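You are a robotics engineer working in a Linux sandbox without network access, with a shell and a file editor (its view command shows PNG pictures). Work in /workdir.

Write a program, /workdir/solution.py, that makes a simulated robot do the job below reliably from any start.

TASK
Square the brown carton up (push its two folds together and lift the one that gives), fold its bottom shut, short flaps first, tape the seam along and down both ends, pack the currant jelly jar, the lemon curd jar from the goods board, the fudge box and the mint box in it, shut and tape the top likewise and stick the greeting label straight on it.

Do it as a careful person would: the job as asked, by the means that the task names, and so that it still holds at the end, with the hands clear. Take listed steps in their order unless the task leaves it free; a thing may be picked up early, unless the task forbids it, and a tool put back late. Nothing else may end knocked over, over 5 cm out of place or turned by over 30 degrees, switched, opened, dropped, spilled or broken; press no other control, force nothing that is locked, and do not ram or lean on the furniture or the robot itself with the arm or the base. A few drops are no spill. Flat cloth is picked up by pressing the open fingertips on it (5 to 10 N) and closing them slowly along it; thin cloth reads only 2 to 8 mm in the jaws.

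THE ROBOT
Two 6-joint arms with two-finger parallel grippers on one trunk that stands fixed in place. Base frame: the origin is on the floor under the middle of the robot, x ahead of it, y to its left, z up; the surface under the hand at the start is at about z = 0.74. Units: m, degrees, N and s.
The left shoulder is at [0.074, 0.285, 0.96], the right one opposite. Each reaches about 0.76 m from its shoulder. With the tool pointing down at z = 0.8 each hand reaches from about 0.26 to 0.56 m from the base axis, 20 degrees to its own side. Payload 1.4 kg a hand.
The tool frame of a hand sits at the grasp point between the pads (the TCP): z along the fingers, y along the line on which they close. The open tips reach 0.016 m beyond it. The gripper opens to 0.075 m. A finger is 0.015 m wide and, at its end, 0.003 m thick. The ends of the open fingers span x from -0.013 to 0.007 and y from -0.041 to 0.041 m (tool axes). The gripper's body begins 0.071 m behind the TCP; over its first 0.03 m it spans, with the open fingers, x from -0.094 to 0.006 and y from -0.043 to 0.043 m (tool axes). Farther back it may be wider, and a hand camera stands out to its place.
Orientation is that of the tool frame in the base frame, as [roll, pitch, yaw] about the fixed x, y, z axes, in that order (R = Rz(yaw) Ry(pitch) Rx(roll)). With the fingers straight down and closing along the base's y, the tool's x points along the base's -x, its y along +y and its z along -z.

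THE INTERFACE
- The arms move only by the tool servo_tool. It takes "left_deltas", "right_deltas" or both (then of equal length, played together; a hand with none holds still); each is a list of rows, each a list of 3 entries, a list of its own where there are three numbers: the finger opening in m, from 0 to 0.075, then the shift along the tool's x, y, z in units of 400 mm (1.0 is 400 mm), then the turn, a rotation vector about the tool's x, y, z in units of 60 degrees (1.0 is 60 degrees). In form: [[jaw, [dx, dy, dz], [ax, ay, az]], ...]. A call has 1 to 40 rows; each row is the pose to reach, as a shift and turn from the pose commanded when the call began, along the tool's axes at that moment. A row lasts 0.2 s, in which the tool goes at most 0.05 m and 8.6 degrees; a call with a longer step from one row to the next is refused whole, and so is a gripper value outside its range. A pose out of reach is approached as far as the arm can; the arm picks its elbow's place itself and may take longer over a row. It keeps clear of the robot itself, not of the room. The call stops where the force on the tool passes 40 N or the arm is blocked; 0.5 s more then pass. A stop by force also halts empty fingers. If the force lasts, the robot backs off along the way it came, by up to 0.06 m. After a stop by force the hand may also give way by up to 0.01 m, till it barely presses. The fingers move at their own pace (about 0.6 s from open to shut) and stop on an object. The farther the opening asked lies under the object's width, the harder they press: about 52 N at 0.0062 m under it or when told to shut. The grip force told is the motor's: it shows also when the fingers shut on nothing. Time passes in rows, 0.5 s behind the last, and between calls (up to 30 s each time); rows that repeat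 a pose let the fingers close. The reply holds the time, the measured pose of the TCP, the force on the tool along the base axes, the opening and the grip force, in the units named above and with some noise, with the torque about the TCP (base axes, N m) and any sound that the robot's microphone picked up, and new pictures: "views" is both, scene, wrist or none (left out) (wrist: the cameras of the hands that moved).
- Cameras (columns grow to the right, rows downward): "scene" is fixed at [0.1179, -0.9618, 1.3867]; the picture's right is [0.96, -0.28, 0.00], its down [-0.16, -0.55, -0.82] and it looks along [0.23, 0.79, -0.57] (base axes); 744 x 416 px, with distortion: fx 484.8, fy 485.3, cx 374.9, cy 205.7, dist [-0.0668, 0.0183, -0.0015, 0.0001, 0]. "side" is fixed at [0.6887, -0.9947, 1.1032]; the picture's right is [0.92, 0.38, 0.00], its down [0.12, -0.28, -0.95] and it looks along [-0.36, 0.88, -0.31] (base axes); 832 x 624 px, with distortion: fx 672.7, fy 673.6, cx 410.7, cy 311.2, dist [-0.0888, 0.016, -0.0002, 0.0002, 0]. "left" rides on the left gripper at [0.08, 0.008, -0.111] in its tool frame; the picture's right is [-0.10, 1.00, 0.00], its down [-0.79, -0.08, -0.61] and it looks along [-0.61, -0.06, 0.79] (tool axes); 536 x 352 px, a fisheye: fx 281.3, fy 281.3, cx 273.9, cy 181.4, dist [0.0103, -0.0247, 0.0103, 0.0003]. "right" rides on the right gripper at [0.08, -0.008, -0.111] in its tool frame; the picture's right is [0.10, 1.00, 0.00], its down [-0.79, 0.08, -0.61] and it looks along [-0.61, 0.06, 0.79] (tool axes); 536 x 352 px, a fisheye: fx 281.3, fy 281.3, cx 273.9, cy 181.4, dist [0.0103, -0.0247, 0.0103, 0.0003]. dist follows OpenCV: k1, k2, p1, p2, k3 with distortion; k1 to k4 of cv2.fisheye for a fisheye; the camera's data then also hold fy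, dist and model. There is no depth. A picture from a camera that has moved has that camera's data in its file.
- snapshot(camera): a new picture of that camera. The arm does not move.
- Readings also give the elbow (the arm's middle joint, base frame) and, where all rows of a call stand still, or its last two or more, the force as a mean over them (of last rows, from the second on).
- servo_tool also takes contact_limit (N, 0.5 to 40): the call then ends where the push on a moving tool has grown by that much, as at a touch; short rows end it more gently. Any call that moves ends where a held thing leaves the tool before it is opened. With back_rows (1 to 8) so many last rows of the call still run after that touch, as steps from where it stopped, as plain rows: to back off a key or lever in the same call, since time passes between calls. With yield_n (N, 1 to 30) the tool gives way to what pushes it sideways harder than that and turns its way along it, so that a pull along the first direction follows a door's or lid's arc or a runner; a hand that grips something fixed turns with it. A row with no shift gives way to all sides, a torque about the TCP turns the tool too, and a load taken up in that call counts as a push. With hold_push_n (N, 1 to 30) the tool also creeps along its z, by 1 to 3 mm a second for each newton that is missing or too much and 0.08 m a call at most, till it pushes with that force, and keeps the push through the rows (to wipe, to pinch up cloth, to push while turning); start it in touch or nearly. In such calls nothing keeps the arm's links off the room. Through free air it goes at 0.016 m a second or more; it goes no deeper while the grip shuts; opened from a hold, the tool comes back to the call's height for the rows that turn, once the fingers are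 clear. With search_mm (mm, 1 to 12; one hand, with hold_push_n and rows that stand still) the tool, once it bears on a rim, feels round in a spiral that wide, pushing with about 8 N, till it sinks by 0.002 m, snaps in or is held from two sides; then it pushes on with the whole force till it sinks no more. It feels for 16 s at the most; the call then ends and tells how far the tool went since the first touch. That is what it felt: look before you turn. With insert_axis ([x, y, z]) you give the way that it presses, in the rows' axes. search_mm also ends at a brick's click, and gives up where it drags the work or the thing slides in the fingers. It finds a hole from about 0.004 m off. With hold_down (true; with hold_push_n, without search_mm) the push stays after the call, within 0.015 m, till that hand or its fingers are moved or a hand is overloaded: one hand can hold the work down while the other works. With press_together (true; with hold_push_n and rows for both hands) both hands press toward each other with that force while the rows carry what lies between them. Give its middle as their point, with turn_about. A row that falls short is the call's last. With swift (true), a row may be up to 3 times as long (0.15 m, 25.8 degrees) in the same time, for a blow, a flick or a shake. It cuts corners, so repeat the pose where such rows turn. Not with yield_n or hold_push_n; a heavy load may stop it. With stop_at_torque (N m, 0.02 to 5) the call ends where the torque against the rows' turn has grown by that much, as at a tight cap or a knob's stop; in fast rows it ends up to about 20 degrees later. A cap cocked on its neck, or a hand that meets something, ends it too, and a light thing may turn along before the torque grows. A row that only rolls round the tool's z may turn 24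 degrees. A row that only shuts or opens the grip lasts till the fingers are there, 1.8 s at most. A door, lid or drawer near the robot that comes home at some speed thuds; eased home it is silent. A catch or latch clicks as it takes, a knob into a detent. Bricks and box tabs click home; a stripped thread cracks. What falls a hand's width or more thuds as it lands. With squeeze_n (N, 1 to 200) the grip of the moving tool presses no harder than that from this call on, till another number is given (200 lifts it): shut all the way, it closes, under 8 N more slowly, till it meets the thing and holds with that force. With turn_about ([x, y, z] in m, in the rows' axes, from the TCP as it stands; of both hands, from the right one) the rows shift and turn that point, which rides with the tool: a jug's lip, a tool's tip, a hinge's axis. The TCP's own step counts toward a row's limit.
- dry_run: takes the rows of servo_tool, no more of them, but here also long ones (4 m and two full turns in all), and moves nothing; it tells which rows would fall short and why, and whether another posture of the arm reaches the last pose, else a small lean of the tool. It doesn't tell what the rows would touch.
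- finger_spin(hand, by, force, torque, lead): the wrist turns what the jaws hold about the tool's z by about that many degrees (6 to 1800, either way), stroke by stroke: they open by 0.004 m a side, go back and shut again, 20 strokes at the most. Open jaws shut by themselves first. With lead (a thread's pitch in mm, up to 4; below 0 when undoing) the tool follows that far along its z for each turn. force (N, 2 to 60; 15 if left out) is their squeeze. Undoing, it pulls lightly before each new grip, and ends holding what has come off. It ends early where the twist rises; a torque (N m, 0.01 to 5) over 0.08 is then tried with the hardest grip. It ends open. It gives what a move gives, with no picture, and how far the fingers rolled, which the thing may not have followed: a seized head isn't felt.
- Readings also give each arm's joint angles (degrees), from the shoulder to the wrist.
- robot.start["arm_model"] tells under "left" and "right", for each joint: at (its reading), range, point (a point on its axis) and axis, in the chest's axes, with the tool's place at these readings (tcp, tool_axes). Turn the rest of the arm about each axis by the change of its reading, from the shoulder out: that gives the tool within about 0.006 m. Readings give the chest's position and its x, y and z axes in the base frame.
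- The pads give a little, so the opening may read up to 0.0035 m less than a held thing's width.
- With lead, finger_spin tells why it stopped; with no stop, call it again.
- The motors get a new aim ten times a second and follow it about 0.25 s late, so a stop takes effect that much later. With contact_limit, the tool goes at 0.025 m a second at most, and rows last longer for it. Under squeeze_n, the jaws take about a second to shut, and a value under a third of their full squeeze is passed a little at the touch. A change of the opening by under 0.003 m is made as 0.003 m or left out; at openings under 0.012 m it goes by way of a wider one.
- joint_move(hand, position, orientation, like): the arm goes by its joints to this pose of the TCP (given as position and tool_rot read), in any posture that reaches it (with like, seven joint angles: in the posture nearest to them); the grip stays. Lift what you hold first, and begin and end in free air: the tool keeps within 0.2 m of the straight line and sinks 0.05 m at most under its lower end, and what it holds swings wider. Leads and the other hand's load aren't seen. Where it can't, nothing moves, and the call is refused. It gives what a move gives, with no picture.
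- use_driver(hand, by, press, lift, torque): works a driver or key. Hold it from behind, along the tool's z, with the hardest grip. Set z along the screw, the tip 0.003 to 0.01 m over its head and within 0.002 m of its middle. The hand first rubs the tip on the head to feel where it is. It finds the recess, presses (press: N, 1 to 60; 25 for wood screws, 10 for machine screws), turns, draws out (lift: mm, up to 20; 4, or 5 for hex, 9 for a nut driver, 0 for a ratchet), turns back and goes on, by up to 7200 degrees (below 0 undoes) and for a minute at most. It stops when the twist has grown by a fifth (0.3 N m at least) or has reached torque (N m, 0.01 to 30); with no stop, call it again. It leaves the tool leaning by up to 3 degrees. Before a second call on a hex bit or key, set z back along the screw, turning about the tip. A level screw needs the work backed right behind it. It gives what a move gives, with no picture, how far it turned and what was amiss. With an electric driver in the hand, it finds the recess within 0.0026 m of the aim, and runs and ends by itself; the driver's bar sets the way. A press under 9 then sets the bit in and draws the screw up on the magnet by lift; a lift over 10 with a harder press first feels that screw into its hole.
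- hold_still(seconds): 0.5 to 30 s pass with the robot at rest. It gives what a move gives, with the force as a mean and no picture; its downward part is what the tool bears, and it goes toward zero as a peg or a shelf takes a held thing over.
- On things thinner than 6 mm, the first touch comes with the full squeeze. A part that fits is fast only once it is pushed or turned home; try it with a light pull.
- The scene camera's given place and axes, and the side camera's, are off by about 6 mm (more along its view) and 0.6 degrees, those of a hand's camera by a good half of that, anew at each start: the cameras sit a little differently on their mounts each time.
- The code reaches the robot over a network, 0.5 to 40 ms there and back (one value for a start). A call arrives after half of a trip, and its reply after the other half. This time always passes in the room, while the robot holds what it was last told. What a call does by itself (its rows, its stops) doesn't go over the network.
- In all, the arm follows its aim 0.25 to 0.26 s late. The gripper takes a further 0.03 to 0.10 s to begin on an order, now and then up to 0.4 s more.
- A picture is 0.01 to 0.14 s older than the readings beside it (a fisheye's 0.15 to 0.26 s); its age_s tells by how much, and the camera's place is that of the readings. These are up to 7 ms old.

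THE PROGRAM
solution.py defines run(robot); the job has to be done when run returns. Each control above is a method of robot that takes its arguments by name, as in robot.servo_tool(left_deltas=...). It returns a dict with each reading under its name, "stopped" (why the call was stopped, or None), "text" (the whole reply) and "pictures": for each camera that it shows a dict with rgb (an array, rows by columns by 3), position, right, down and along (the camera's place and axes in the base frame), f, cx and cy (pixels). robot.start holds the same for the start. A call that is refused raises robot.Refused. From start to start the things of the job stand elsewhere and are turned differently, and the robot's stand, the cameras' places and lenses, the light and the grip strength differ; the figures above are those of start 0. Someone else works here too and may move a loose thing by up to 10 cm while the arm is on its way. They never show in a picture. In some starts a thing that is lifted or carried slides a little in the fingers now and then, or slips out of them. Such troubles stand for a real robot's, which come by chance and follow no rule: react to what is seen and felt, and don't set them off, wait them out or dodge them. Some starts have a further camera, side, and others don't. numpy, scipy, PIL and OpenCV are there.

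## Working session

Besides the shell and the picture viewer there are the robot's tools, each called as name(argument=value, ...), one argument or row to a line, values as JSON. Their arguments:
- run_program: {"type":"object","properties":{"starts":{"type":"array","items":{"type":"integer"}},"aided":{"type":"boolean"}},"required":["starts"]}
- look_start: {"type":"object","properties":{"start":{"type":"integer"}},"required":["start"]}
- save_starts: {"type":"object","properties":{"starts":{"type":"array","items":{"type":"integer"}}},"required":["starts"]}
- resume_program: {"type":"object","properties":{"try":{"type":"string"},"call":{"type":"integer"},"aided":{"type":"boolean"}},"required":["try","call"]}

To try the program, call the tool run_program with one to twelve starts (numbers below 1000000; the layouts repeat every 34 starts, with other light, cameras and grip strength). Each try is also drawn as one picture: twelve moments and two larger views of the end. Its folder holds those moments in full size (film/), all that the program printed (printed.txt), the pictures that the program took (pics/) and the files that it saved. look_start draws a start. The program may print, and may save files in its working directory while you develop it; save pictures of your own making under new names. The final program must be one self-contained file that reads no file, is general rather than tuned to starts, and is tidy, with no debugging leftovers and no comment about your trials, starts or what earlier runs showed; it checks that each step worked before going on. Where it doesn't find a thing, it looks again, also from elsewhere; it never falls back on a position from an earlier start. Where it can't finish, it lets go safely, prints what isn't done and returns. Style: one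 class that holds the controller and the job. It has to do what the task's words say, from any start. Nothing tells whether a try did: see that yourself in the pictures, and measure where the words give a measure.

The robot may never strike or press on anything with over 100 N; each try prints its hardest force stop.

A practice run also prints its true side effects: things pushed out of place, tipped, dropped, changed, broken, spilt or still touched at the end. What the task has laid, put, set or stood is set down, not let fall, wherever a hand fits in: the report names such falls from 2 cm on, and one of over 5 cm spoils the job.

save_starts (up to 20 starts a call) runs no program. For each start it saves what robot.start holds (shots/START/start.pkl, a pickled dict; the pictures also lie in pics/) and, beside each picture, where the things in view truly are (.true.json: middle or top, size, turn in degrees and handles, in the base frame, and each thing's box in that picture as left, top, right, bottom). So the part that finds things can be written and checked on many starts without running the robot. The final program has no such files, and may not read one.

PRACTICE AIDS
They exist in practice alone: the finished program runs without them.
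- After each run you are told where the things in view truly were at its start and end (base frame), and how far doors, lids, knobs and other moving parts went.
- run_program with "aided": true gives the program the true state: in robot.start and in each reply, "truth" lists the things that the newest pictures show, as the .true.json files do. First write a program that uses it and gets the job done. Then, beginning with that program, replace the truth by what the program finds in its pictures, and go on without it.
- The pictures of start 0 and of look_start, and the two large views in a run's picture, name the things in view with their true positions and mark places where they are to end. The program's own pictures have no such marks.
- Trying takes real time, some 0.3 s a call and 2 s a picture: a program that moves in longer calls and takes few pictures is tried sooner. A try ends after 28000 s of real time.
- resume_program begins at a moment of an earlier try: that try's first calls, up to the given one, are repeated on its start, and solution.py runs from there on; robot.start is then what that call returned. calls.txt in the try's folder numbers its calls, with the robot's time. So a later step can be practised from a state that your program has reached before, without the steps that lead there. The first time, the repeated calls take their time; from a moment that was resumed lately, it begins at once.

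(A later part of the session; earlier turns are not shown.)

run_program(
  starts=[127,103,110,113],
  aided=false,
)

```text
start 127: the program ran to its end; ended at 1435 s after 629 calls; force stops 0; side effects: none; picture: runs/101_start127/film.png
truly, at the start (base frame, m): brown carton middle [0.39, -0.267, 0.742], turned -100.0 degrees; currant jelly jar middle [0.277, 0.053, 0.784], turned 35.0 degrees; brown carton inside top [0.346, -0.259, 0.818], turned -100.0 degrees; lemon curd jar middle [0.351, 0.104, 0.784], turned 35.0 degrees; fudge box middle [0.331, -0.026, 0.769], turned 35.0 degrees; mint box middle [0.405, 0.026, 0.769], turned 35.0 degrees; greeting label middle [0.569, -0.01, 0.815], turned -78.0 degrees; brown carton left bottom flap middle [0.311, -0.222, 0.748], turned to 0.0 degrees (shut 90.0, open 0.0); brown carton front bottom flap middle [0.302, -0.251, 0.742], turned to 0.0 degrees (shut 90.0, open 0.0); brown carton left wall middle [0.395, -0.237, 0.748], turned to 2.0 degrees (shut 90.0, open 0.0); brown carton left top flap middle [0.479, -0.252, 0.748], turned to 0.0 degrees (shut 90.0, open 0.0); brown carton back bottom flap middle [0.276, -0.399, 0.751], turned to 0.0 degrees (shut 90.0, open 0.0); brown carton front top flap middle [0.477, -0.282, 0.742], turned to 0.0 degrees (shut 90.0, open 0.0); brown carton back wall middle [0.363, -0.414, 0.751], turned to 178.0 degrees (shut 90.0, open 0.0); brown carton right bottom flap middle [0.275, -0.429, 0.744], turned to -0.0 degrees (shut 90.0, open 0.0); brown carton right wall middle [0.358, -0.444, 0.744], turned to 2.0 degrees (shut 90.0, open 0.0)
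truly, at the end (base frame, m): brown carton middle [0.355, -0.277, 0.792], turned 129.0 degrees; currant jelly jar middle [0.458, -0.285, 0.783], turned 70.0 degrees; brown carton inside top [0.414, -0.228, 0.748], turned 129.0 degrees; lemon curd jar middle [0.384, -0.259, 0.781], turned -75.0 degrees; fudge box middle [0.405, -0.148, 0.768], turned 38.0 degrees; mint box middle [0.357, -0.197, 0.768], turned -141.0 degrees; greeting label middle [0.391, -0.248, 0.845], turned -141.0 degrees; red tape gun middle [0.408, -0.606, 0.769], turned -17.0 degrees; brown carton front top flap middle [0.385, -0.253, 0.843], turned to 90.1 degrees (shut 90.0, open 0.0); brown carton left top flap middle [0.457, -0.281, 0.839], turned to 89.8 degrees (shut 90.0, open 0.0); brown carton left wall middle [0.482, -0.311, 0.792], turned to 89.5 degrees (shut 90.0, open 0.0); brown carton back top flap middle [0.444, -0.203, 0.843], turned to 90.0 degrees (shut 90.0, open 0.0); brown carton left bottom flap middle [0.457, -0.281, 0.745], turned to 89.7 degrees (shut 90.0, open 0.0); brown carton front bottom flap middle [0.385, -0.253, 0.742], turned to 90.0 degrees (shut 90.0, open 0.0); brown carton right top flap middle [0.371, -0.175, 0.839], turned to 89.8 degrees (shut 90.0, open 0.0); brown carton back bottom flap middle [0.444, -0.203, 0.742], turned to 90.0 degrees (shut 90.0, open 0.0)
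truly, parts that move: brown carton left bottom flap turns from 90 (shut) to 0 (open) degrees: 0 at the start, -4.9 to 130.6 on the way, 89.7 at the end; brown carton front bottom flap turns from 90 (shut) to 0 (open) degrees: 0 at the start, -1 to 90.3 on the way, 90 at the end; brown carton left wall turns from 90 (shut) to 0 (open) degrees: 2 at the start, 2 to 135 on the way, 89.5 at the end; brown carton left top flap turns from 90 (shut) to 0 (open) degrees: 0 at the start, 0 to 106.8 on the way, 89.8 at the end; brown carton back bottom flap turns from 90 (shut) to 0 (open) degrees: 0 at the start, -0.7 to 90.3 on the way, 90 at the end; brown carton front top flap turns from 90 (shut) to 0 (open) degrees: 0 at the start, -0.6 to 90.3 on the way, 90.1 at the end; brown carton back wall turns from 90 (shut) to 0 (open) degrees: 178 at the start, 45 to 178 on the way, 90.5 at the end; brown carton right bottom flap turns from 90 (shut) to 0 (open) degrees: -0 at the start, -0 to 134.3 on the way, 89.7 at the end
The carton is packed, taped and labelled.

start 103: the program ran to its end; ended at 1524 s after 668 calls; force stops 0; side effects: none; picture: runs/101_start103/film.png
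truly, at the start (base frame, m): brown carton middle [0.463, -0.175, 0.742], turned -98.0 degrees; currant jelly jar middle [0.531, 0.016, 0.784], turned -179.0 degrees; brown carton inside top [0.418, -0.169, 0.818], turned -98.0 degrees; lemon curd jar middle [0.441, 0.014, 0.784], turned -179.0 degrees; fudge box middle [0.529, 0.111, 0.769], turned -179.0 degrees; mint box middle [0.439, 0.109, 0.769], turned -179.0 degrees; greeting label middle [0.646, 0.109, 0.815], turned -83.0 degrees; brown carton left bottom flap middle [0.383, -0.134, 0.748], turned to 0.0 degrees (shut 90.0, open 0.0); brown carton front bottom flap middle [0.375, -0.163, 0.742], turned to 0.0 degrees (shut 90.0, open 0.0); brown carton back bottom flap middle [0.354, -0.312, 0.751], turned to 0.0 degrees (shut 90.0, open 0.0); brown carton left wall middle [0.467, -0.145, 0.748], turned to 2.0 degrees (shut 90.0, open 0.0); brown carton right bottom flap middle [0.354, -0.342, 0.744], turned to -0.0 degrees (shut 90.0, open 0.0); brown carton back wall middle [0.442, -0.324, 0.751], turned to 178.0 degrees (shut 90.0, open 0.0); brown carton right wall middle [0.438, -0.354, 0.744], turned to 2.0 degrees (shut 90.0, open 0.0); brown carton left top flap middle [0.551, -0.157, 0.748], turned to 0.0 degrees (shut 90.0, open 0.0); brown carton front top flap middle [0.551, -0.187, 0.742], turned to 0.0 degrees (shut 90.0, open 0.0)
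truly, at the end (base frame, m): brown carton middle [0.369, -0.277, 0.792], turned 126.0 degrees; currant jelly jar middle [0.465, -0.294, 0.783], turned -154.0 degrees; brown carton inside top [0.432, -0.232, 0.748], turned 126.0 degrees; lemon curd jar middle [0.397, -0.261, 0.781], turned 98.0 degrees; fudge box middle [0.426, -0.151, 0.768], turned 35.0 degrees; mint box middle [0.374, -0.2, 0.768], turned 37.0 degrees; greeting label middle [0.408, -0.249, 0.845], turned -145.0 degrees; brown carton front top flap middle [0.4, -0.255, 0.843], turned to 90.1 degrees (shut 90.0, open 0.0); brown carton left top flap middle [0.472, -0.288, 0.839], turned to 89.8 degrees (shut 90.0, open 0.0); red tape gun middle [0.527, -0.535, 0.769], turned 20.0 degrees; brown carton left wall middle [0.494, -0.319, 0.792], turned to 89.8 degrees (shut 90.0, open 0.0); brown carton left bottom flap middle [0.472, -0.288, 0.745], turned to 89.7 degrees (shut 90.0, open 0.0); brown carton back top flap middle [0.463, -0.209, 0.843], turned to 89.9 degrees (shut 90.0, open 0.0); brown carton front bottom flap middle [0.4, -0.255, 0.742], turned to 90.0 degrees (shut 90.0, open 0.0); brown carton right top flap middle [0.392, -0.176, 0.839], turned to 89.8 degrees (shut 90.0, open 0.0); brown carton back bottom flap middle [0.463, -0.209, 0.742], turned to 90.0 degrees (shut 90.0, open 0.0)
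truly, parts that move: brown carton left bottom flap turns from 90 (shut) to 0 (open) degrees: 0 at the start, -4.9 to 130.2 on the way, 89.7 at the end; brown carton front bottom flap turns from 90 (shut) to 0 (open) degrees: 0 at the start, -0.5 to 90.3 on the way, 90 at the end; brown carton back bottom flap turns from 90 (shut) to 0 (open) degrees: 0 at the start, -1.4 to 90.3 on the way, 90 at the end; brown carton left wall turns from 90 (shut) to 0 (open) degrees: 2 at the start, 2 to 133.5 on the way, 89.8 at the end; brown carton right bottom flap turns from 90 (shut) to 0 (open) degrees: -0 at the start, -1.5 to 132.3 on the way, 89.7 at the end; brown carton back wall turns from 90 (shut) to 0 (open) degrees: 178 at the start, 46.5 to 178 on the way, 90.2 at the end; brown carton right wall turns from 90 (shut) to 0 (open) degrees: 2 at the start, 2 to 133.5 on the way, 89.8 at the end; brown carton left top flap turns from 90 (shut) to 0 (open) degrees: 0 at the start, 0 to 106.3 on the way, 89.8 at the end
The carton is packed, taped and labelled.

start 110: the program ran to its end; ended at 1730 s after 745 calls; force stops 0; side effects: none; picture: runs/101_start110/film.png
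truly, at the start (base frame, m): brown carton middle [0.501, -0.069, 0.742], turned -99.0 degrees; currant jelly jar middle [0.341, 0.224, 0.784], turned 7.0 degrees; brown carton inside top [0.457, -0.062, 0.818], turned -99.0 degrees; lemon curd jar middle [0.431, 0.235, 0.784], turned 7.0 degrees; fudge box middle [0.354, 0.129, 0.769], turned 7.0 degrees; mint box middle [0.443, 0.141, 0.769], turned 7.0 degrees; greeting label middle [0.684, 0.122, 0.815], turned -78.0 degrees; brown carton back bottom flap middle [0.389, -0.203, 0.751], turned to 0.0 degrees (shut 90.0, open 0.0); brown carton front bottom flap middle [0.413, -0.055, 0.742], turned to 0.1 degrees (shut 90.0, open 0.0); brown carton right bottom flap middle [0.388, -0.233, 0.744], turned to -0.0 degrees (shut 90.0, open 0.0); brown carton left bottom flap middle [0.422, -0.026, 0.748], turned to 0.0 degrees (shut 90.0, open 0.0); brown carton back wall middle [0.477, -0.217, 0.751], turned to 178.0 degrees (shut 90.0, open 0.0); brown carton right wall middle [0.472, -0.247, 0.744], turned to 2.0 degrees (shut 90.0, open 0.0); brown carton left wall middle [0.506, -0.04, 0.748], turned to 2.0 degrees (shut 90.0, open 0.0); brown carton back top flap middle [0.564, -0.232, 0.751], turned to 0.0 degrees (shut 90.0, open 0.0); brown carton right top flap middle [0.556, -0.261, 0.744], turned to -0.0 degrees (shut 90.0, open 0.0)
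truly, at the end (base frame, m): brown carton middle [0.392, -0.245, 0.792], turned 130.0 degrees; currant jelly jar middle [0.489, -0.251, 0.783], turned -157.0 degrees; brown carton inside top [0.45, -0.196, 0.748], turned 130.0 degrees; lemon curd jar middle [0.421, -0.223, 0.781], turned 139.0 degrees; fudge box middle [0.444, -0.125, 0.772], turned -50.0 degrees; mint box middle [0.391, -0.167, 0.768], turned -140.0 degrees; greeting label middle [0.428, -0.217, 0.845], turned -140.0 degrees; brown carton front top flap middle [0.421, -0.221, 0.843], turned to 90.1 degrees (shut 90.0, open 0.0); brown carton left top flap middle [0.494, -0.248, 0.839], turned to 89.8 degrees (shut 90.0, open 0.0); brown carton left wall middle [0.519, -0.276, 0.792], turned to 89.3 degrees (shut 90.0, open 0.0); red tape gun middle [0.601, -0.502, 0.769], turned -10.0 degrees; goods board middle [0.392, 0.183, 0.744], turned 7.0 degrees; brown carton left bottom flap middle [0.494, -0.248, 0.745], turned to 89.7 degrees (shut 90.0, open 0.0); brown carton front bottom flap middle [0.421, -0.221, 0.742], turned to 90.0 degrees (shut 90.0, open 0.0); brown carton back top flap middle [0.479, -0.169, 0.843], turned to 90.0 degrees (shut 90.0, open 0.0); brown carton right top flap middle [0.406, -0.142, 0.839], turned to 89.8 degrees (shut 90.0, open 0.0)
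truly, parts that move: brown carton back bottom flap turns from 90 (shut) to 0 (open) degrees: 0 at the start, -1.5 to 90.3 on the way, 90 at the end; brown carton front bottom flap turns from 90 (shut) to 0 (open) degrees: 0.1 at the start, -1.5 to 90.3 on the way, 90 at the end; brown carton right bottom flap turns from 90 (shut) to 0 (open) degrees: -0 at the start, -1.9 to 130.6 on the way, 89.7 at the end; brown carton left bottom flap turns from 90 (shut) to 0 (open) degrees: 0 at the start, -5 to 132.3 on the way, 89.7 at the end; brown carton back wall turns from 90 (shut) to 0 (open) degrees: 178 at the start, 46.5 to 178 on the way, 90.7 at the end; brown carton right wall turns from 90 (shut) to 0 (open) degrees: 2 at the start, 2 to 133.5 on the way, 89.3 at the end; brown carton left wall turns from 90 (shut) to 0 (open) degrees: 2 at the start, 2 to 133.5 on the way, 89.3 at the end; brown carton back top flap turns from 90 (shut) to 0 (open) degrees: 0 at the start, 0 to 90.3 on the way, 90 at the end
Trouble in packing the fudge box: the fudge box has slipped out of the right hand.
The carton is packed, taped and labelled.

start 113: the program ran to its end; ended at 1640 s after 746 calls; force stops 0; side effects: none; picture: runs/101_start113/film.png
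truly, at the start (base frame, m): brown carton middle [0.473, -0.178, 0.742], turned -63.0 degrees; currant jelly jar middle [0.451, 0.036, 0.784], turned 97.0 degrees; brown carton inside top [0.434, -0.198, 0.818], turned -63.0 degrees; lemon curd jar middle [0.441, 0.125, 0.784], turned 97.0 degrees; fudge box middle [0.546, 0.047, 0.769], turned 97.0 degrees; mint box middle [0.536, 0.136, 0.769], turned 97.0 degrees; greeting label middle [0.66, 0.023, 0.815], turned -72.0 degrees; brown carton left bottom flap middle [0.384, -0.19, 0.748], turned to 0.0 degrees (shut 90.0, open 0.0); brown carton front bottom flap middle [0.394, -0.218, 0.742], turned to 0.0 degrees (shut 90.0, open 0.0); brown carton left wall middle [0.46, -0.151, 0.748], turned to 2.0 degrees (shut 90.0, open 0.0); brown carton back bottom flap middle [0.462, -0.352, 0.751], turned to 0.0 degrees (shut 90.0, open 0.0); brown carton left top flap middle [0.536, -0.113, 0.748], turned to 0.0 degrees (shut 90.0, open 0.0); brown carton front top flap middle [0.553, -0.138, 0.742], turned to 0.0 degrees (shut 90.0, open 0.0); brown carton right bottom flap middle [0.479, -0.377, 0.744], turned to -0.0 degrees (shut 90.0, open 0.0); brown carton back wall middle [0.541, -0.312, 0.751], turned to 178.0 degrees (shut 90.0, open 0.0); brown carton right wall middle [0.555, -0.339, 0.744], turned to 2.0 degrees (shut 90.0, open 0.0)
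truly, at the end (base frame, m): brown carton middle [0.389, -0.266, 0.792], turned 129.0 degrees; currant jelly jar middle [0.486, -0.274, 0.783], turned 60.0 degrees; brown carton inside top [0.449, -0.217, 0.748], turned 129.0 degrees; lemon curd jar middle [0.42, -0.244, 0.781], turned 64.0 degrees; fudge box middle [0.434, -0.138, 0.768], turned 39.0 degrees; mint box middle [0.388, -0.189, 0.768], turned -139.0 degrees; greeting label middle [0.423, -0.24, 0.845], turned -141.0 degrees; brown carton front top flap middle [0.419, -0.242, 0.843], turned to 90.1 degrees (shut 90.0, open 0.0); brown carton left top flap middle [0.491, -0.27, 0.839], turned to 89.8 degrees (shut 90.0, open 0.0); brown carton left wall middle [0.516, -0.299, 0.792], turned to 89.1 degrees (shut 90.0, open 0.0); brown carton front bottom flap middle [0.419, -0.242, 0.742], turned to 90.0 degrees (shut 90.0, open 0.0); brown carton left bottom flap middle [0.491, -0.27, 0.745], turned to 89.7 degrees (shut 90.0, open 0.0); brown carton back top flap middle [0.477, -0.191, 0.843], turned to 90.0 degrees (shut 90.0, open 0.0); red tape gun middle [0.596, -0.578, 0.769], turned 1.0 degrees; brown carton right top flap middle [0.405, -0.163, 0.839], turned to 89.8 degrees (shut 90.0, open 0.0); brown carton back bottom flap middle [0.477, -0.191, 0.742], turned to 90.0 degrees (shut 90.0, open 0.0)
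truly, parts that move: brown carton left bottom flap turns from 90 (shut) to 0 (open) degrees: 0 at the start, -4.7 to 130.5 on the way, 89.7 at the end; brown carton front bottom flap turns from 90 (shut) to 0 (open) degrees: 0 at the start, -3 to 90.3 on the way, 90 at the end; brown carton left wall turns from 90 (shut) to 0 (open) degrees: 2 at the start, 2 to 132.7 on the way, 89.1 at the end; brown carton back bottom flap turns from 90 (shut) to 0 (open) degrees: 0 at the start, -1.2 to 90.3 on the way, 90 at the end; brown carton left top flap turns from 90 (shut) to 0 (open) degrees: 0 at the start, 0 to 105.8 on the way, 89.8 at the end; brown carton front top flap turns from 90 (shut) to 0 (open) degrees: 0 at the start, 0 to 90.3 on the way, 90.1 at the end; brown carton right bottom flap turns from 90 (shut) to 0 (open) degrees: -0 at the start, -0.3 to 132.2 on the way, 89.7 at the end; brown carton back wall turns from 90 (shut) to 0 (open) degrees: 178 at the start, 47.3 to 178 on the way, 90.9 at the end
The carton is packed, taped and labelled.
```

```bash
cd /workdir; cmp solution.py tmp/final_100.py && echo same; ls runs/101_start127 runs/101_start127/film; for s in 127 103 110 113; do ls runs/101_start$s/pics/*_right.png | tail -4 | head -1; done; cat dev/mont.py
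```

```text
same
runs/101_start127:
calls.txt
film
film.png
pics
printed.txt
solution.py

runs/101_start127/film:
00_0s.png
01_70s.png
02_105s.png
03_149s.png
04_221s.png
05_336s.png
06_475s.png
07_660s.png
08_910s.png
09_1077s.png
10_1263s.png
11_1435s.png
runs/101_start127/pics/661_right.png
runs/101_start103/pics/702_right.png
runs/101_start110/pics/784_right.png
runs/101_start113/pics/782_right.png
import sys,cv2,numpy as np
def mont(files,cols,out,scale=1.0,labels=None):
    ims=[cv2.imread(f) if isinstance(f,str) else f for f in files]
    ims=[cv2.resize(i,None,fx=scale,fy=scale,interpolation=cv2.INTER_AREA if scale<1 else cv2.INTER_CUBIC) for i in ims]
    h=max(i.shape[0] for i in ims);w=max(i.shape[1] for i in ims)
    rows=(len(ims)+cols-1)//cols
    M=np.zeros((rows*h,cols*w,3),np.uint8)
    for k,i in enumerate(ims):
        r,c=divmod(k,cols); M[r*h:r*h+i.shape[0],c*w:c*w+i.shape[1]]=i
        t=labels[k] if labels else (files[k].replace('/pics','').split('/')[-2][-8:]+'/'+files[k].split('/')[-1][:-4] if isinstance(files[k],str) else str(k))
        cv2.putText(M,t,(c*w+3,r*h+14),0,0.45,(0,0,0),3);cv2.putText(M,t,(c*w+3,r*h+14),0,0.45,(0,255,255),1)
    cv2.imwrite(out,M)
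if __name__=='__main__':
    mont(sys.argv[4:],int(sys.argv[2]),sys.argv[1],float(sys.argv[3]))
```

```bash
cd /workdir; python3 dev/mont.py tmp/o101a.png 2 1.3 runs/101_start127/pics/661_right.png runs/101_start103/pics/702_right.png runs/101_start110/pics/784_right.png runs/101_start113/pics/782_right.png; python3 dev/mont.py tmp/o101b.png 2 1 runs/101_start127/film/11_* runs/101_start103/film/11_* runs/101_start110/film/11_* runs/101_start113/film/11_*; for s in 127 103 110 113; do echo "== $s"; cat runs/101_start$s/printed.txt; done
```

```text
== 127
The carton is packed, taped and labelled.
== 103
The carton is packed, taped and labelled.
== 110
Trouble in packing the fudge box: the fudge box has slipped out of the right hand.
The carton is packed, taped and labelled.
== 113
The carton is packed, taped and labelled.
```

View /workdir/tmp/o101a.png

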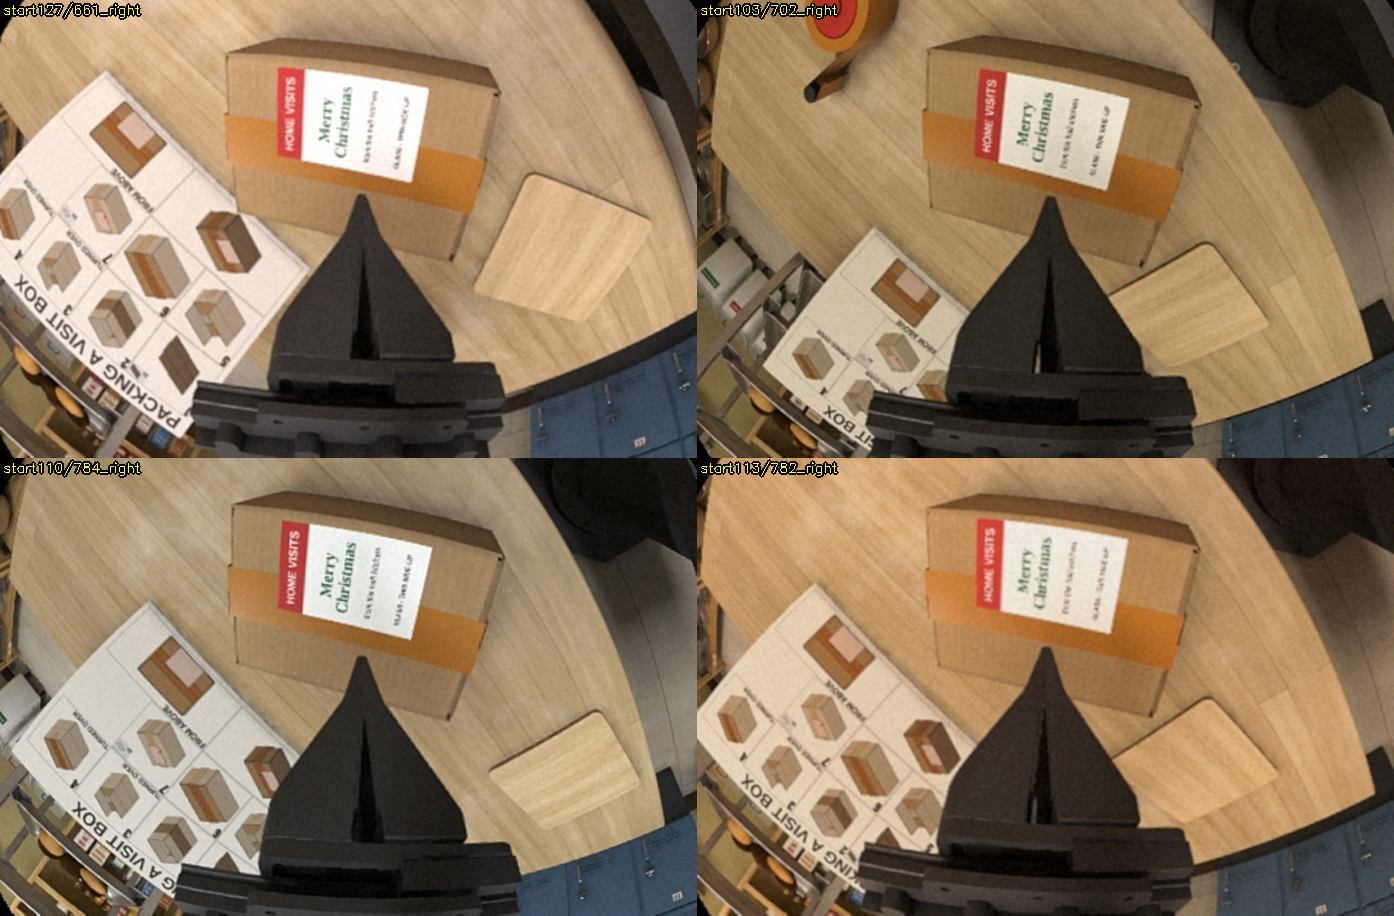

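View /workdir/tmp/o101b.png

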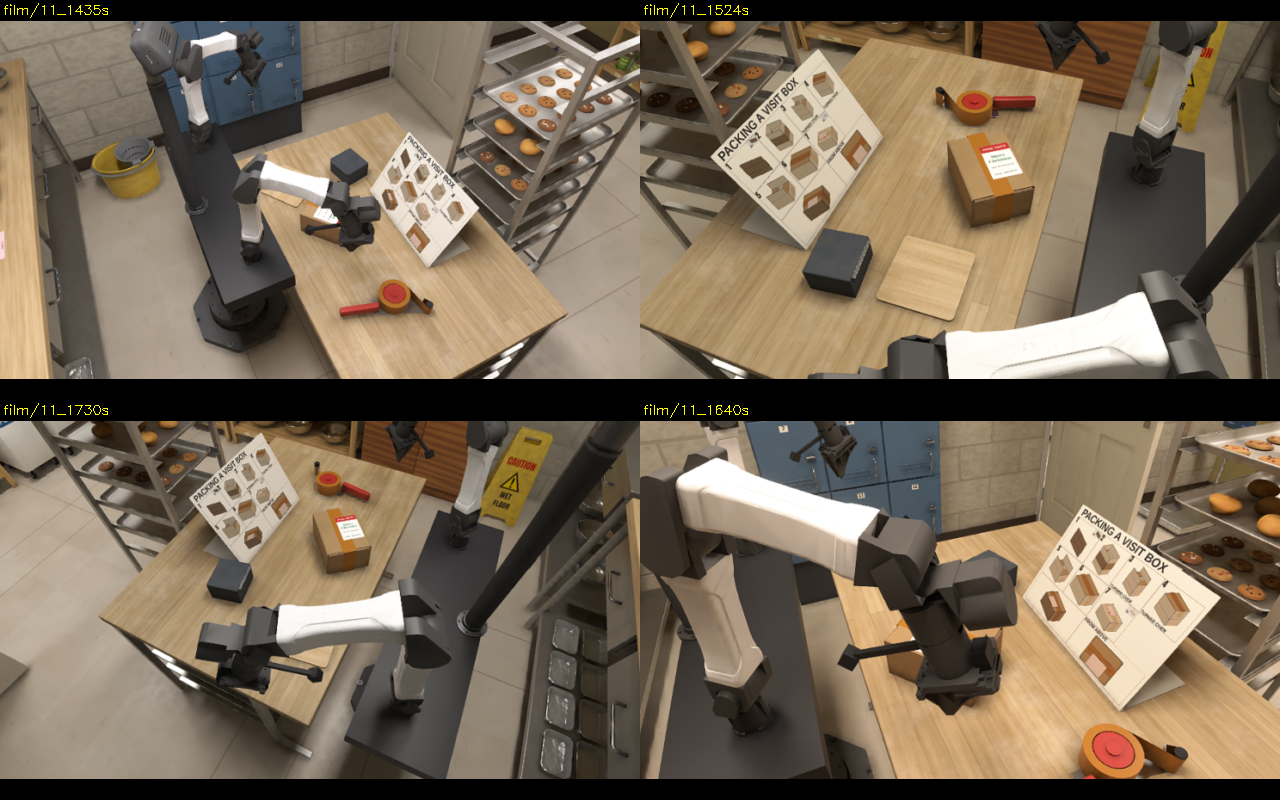

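```bash
cd /workdir; ls runs/101_start110/film; grep -n -i -E "slip|left the tool|leaves|thud" runs/101_start110/calls.txt | head; sed -n 1,3p runs/101_start110/calls.txt | cut -c1-300; ls runs/101_start110/pics/*.png | wc -l; ls runs/101_start110/pics | grep png | sed -n 1,400p | tr '\n' ' ' | cut -c1-5000
```

```text
00_0s.png
01_69s.png
02_119s.png
03_197s.png
04_285s.png
05_400s.png
06_612s.png
07_853s.png
08_1052s.png
09_1232s.png
10_1522s.png
11_1730s.png
1 3.9 s servo_tool
2 6.9 s servo_tool
3 8.2 s servo_tool
115
000_left.png 000_right.png 000_scene.png 000_side.png 005_left.png 006_right.png 008_left.png 009_right.png 012_left.png 013_right.png 015_left.png 016_right.png 019_left.png 020_right.png 023_left.png 024_right.png 026_left.png 027_right.png 030_left.png 031_right.png 033_left.png 034_right.png 046_right.png 049_left.png 059_left.png 060_right.png 084_left.png 086_right.png 101_right.png 104_left.png 122_right.png 124_left.png 143_right.png 145_left.png 164_right.png 166_left.png 185_left.png 187_right.png 204_left.png 206_right.png 215_right.png 217_left.png 220_right.png 232_right.png 235_right.png 242_right.png 254_right.png 275_right.png 288_right.png 306_right.png 314_right.png 316_left.png 327_left.png 329_right.png 339_right.png 341_left.png 353_right.png 355_left.png 365_right.png 367_left.png 371_left.png 385_right.png 391_left.png 402_right.png 404_right.png 406_left.png 408_left.png 421_right.png 427_left.png 439_right.png 441_right.png 443_left.png 445_left.png 459_right.png 475_right.png 477_left.png 480_right.png 482_right.png 494_left.png 496_right.png 499_right.png 506_left.png 517_right.png 519_right.png 521_left.png 531_right.png 533_left.png 538_left.png 553_right.png 559_left.png 570_right.png 572_right.png 574_left.png 590_right.png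 592_left.png 609_right.png 611_left.png 632_left.png 634_right.png 649_left.png 652_right.png 656_right.png 659_right.png 667_right.png 678_right.png 699_right.png 711_right.png 727_right.png 736_right.png 738_left.png 741_left.png 784_right.png 787_right.png 800_right.png 802_right.png 
```

View /workdir/runs/101_start110/film.png

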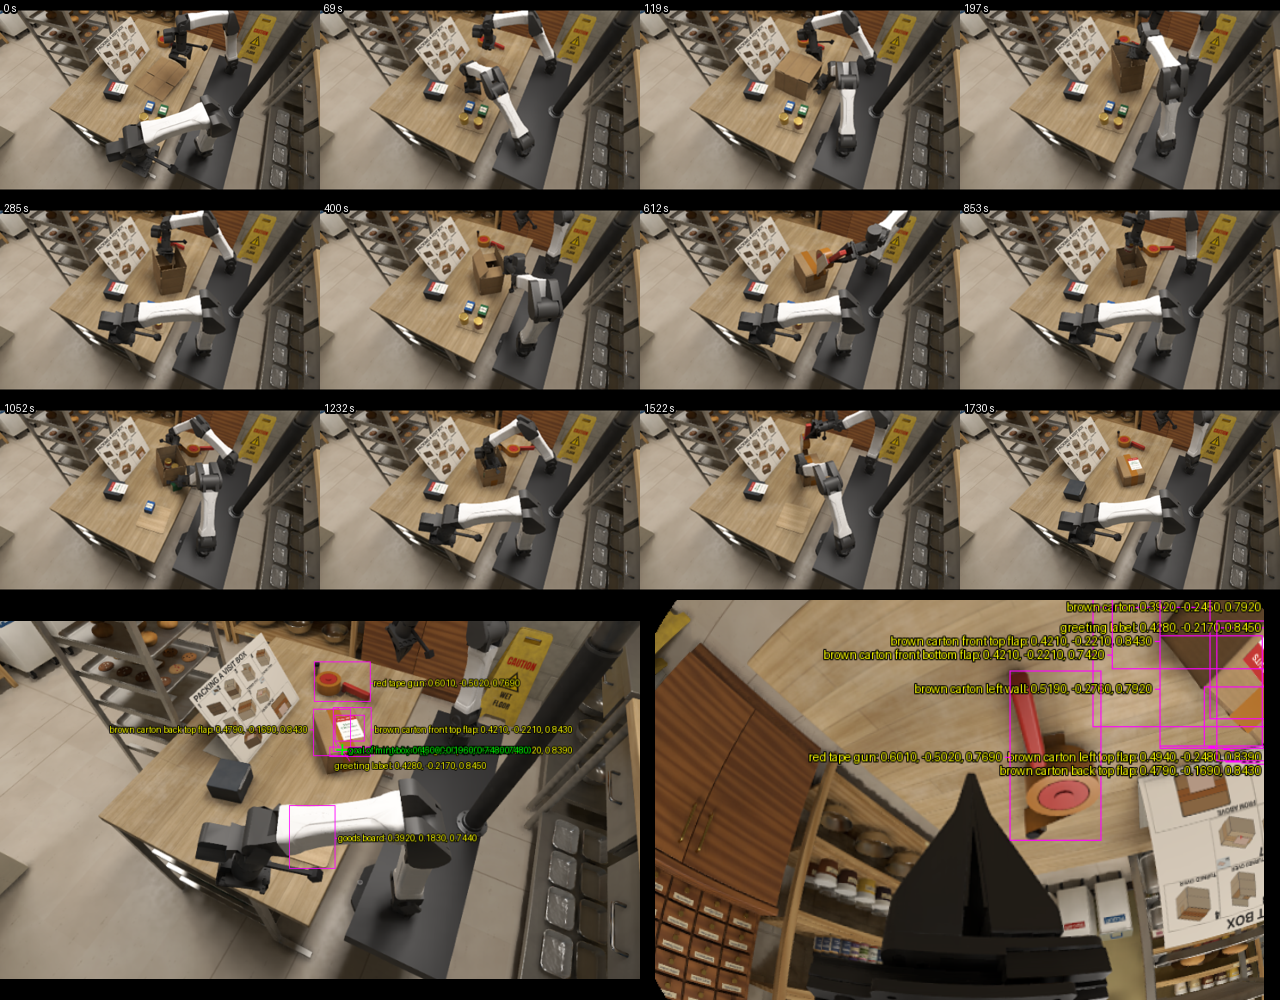

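```bash
cd /workdir; P=runs/101_start110/pics; python3 dev/mont.py tmp/o110.png 4 0.75 $P/475_right.png $P/477_left.png $P/480_right.png $P/482_right.png $P/494_left.png $P/496_right.png $P/499_right.png $P/506_left.png $P/517_right.png $P/519_right.png $P/521_left.png $P/531_right.png $P/533_left.png $P/553_right.png $P/570_right.png $P/572_right.png
```

```text
(no output)
```

View /workdir/tmp/o110.png

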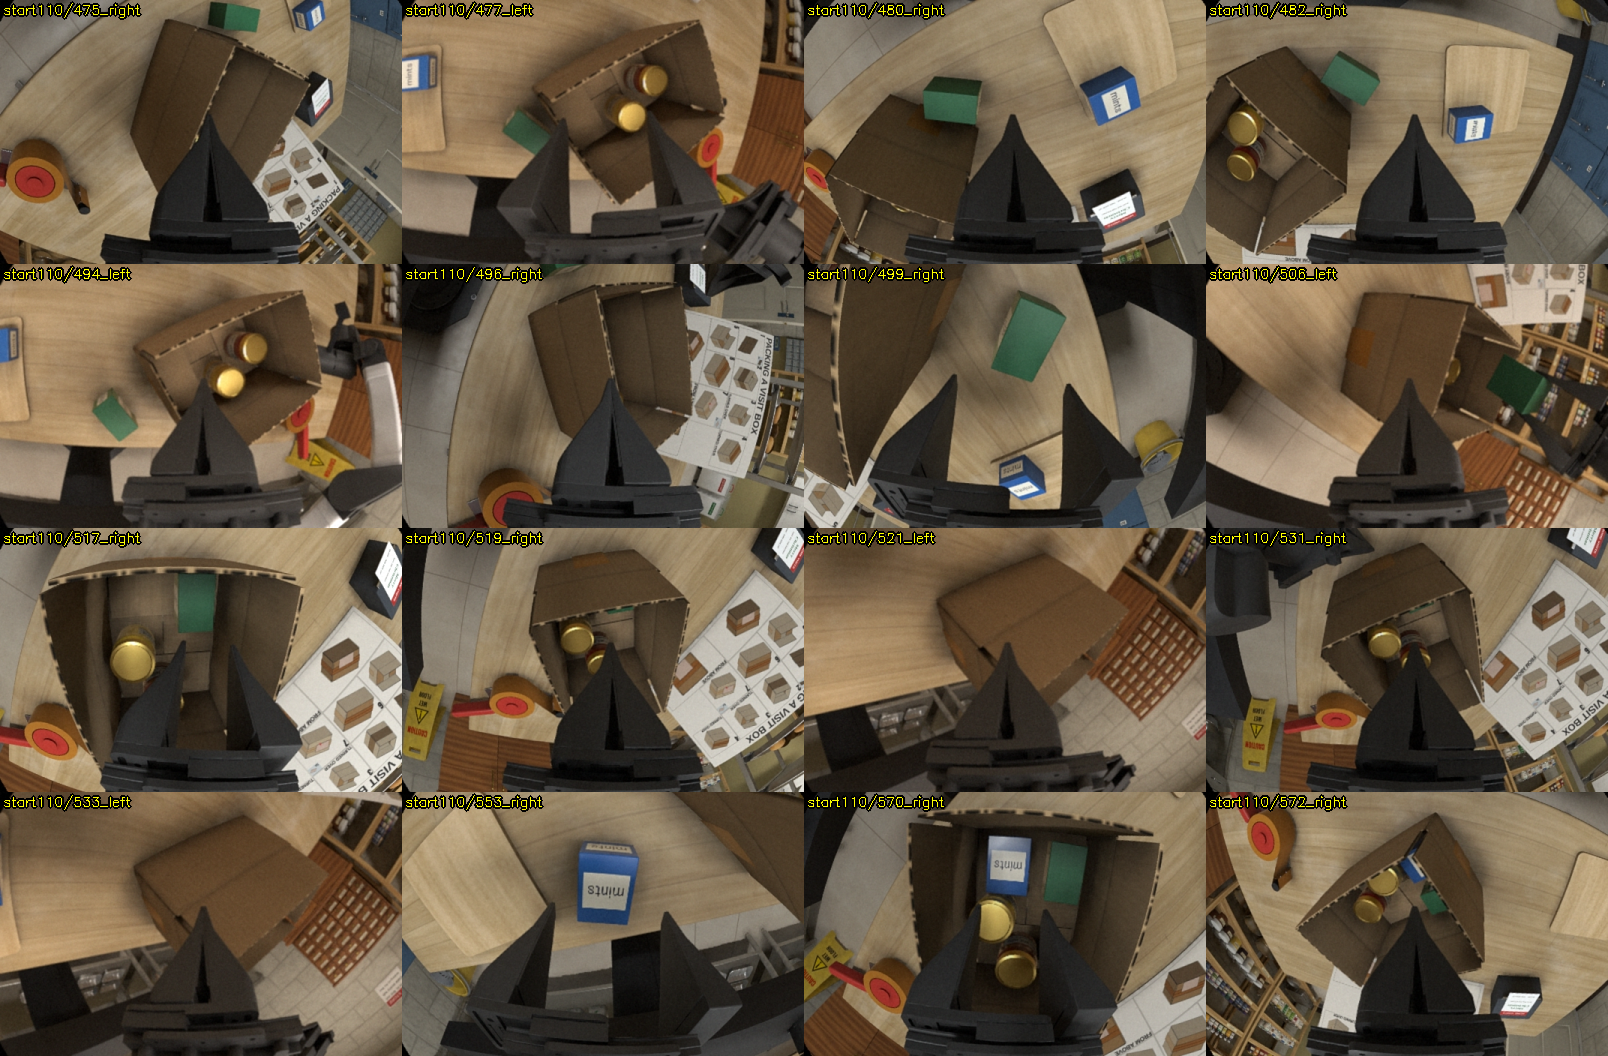

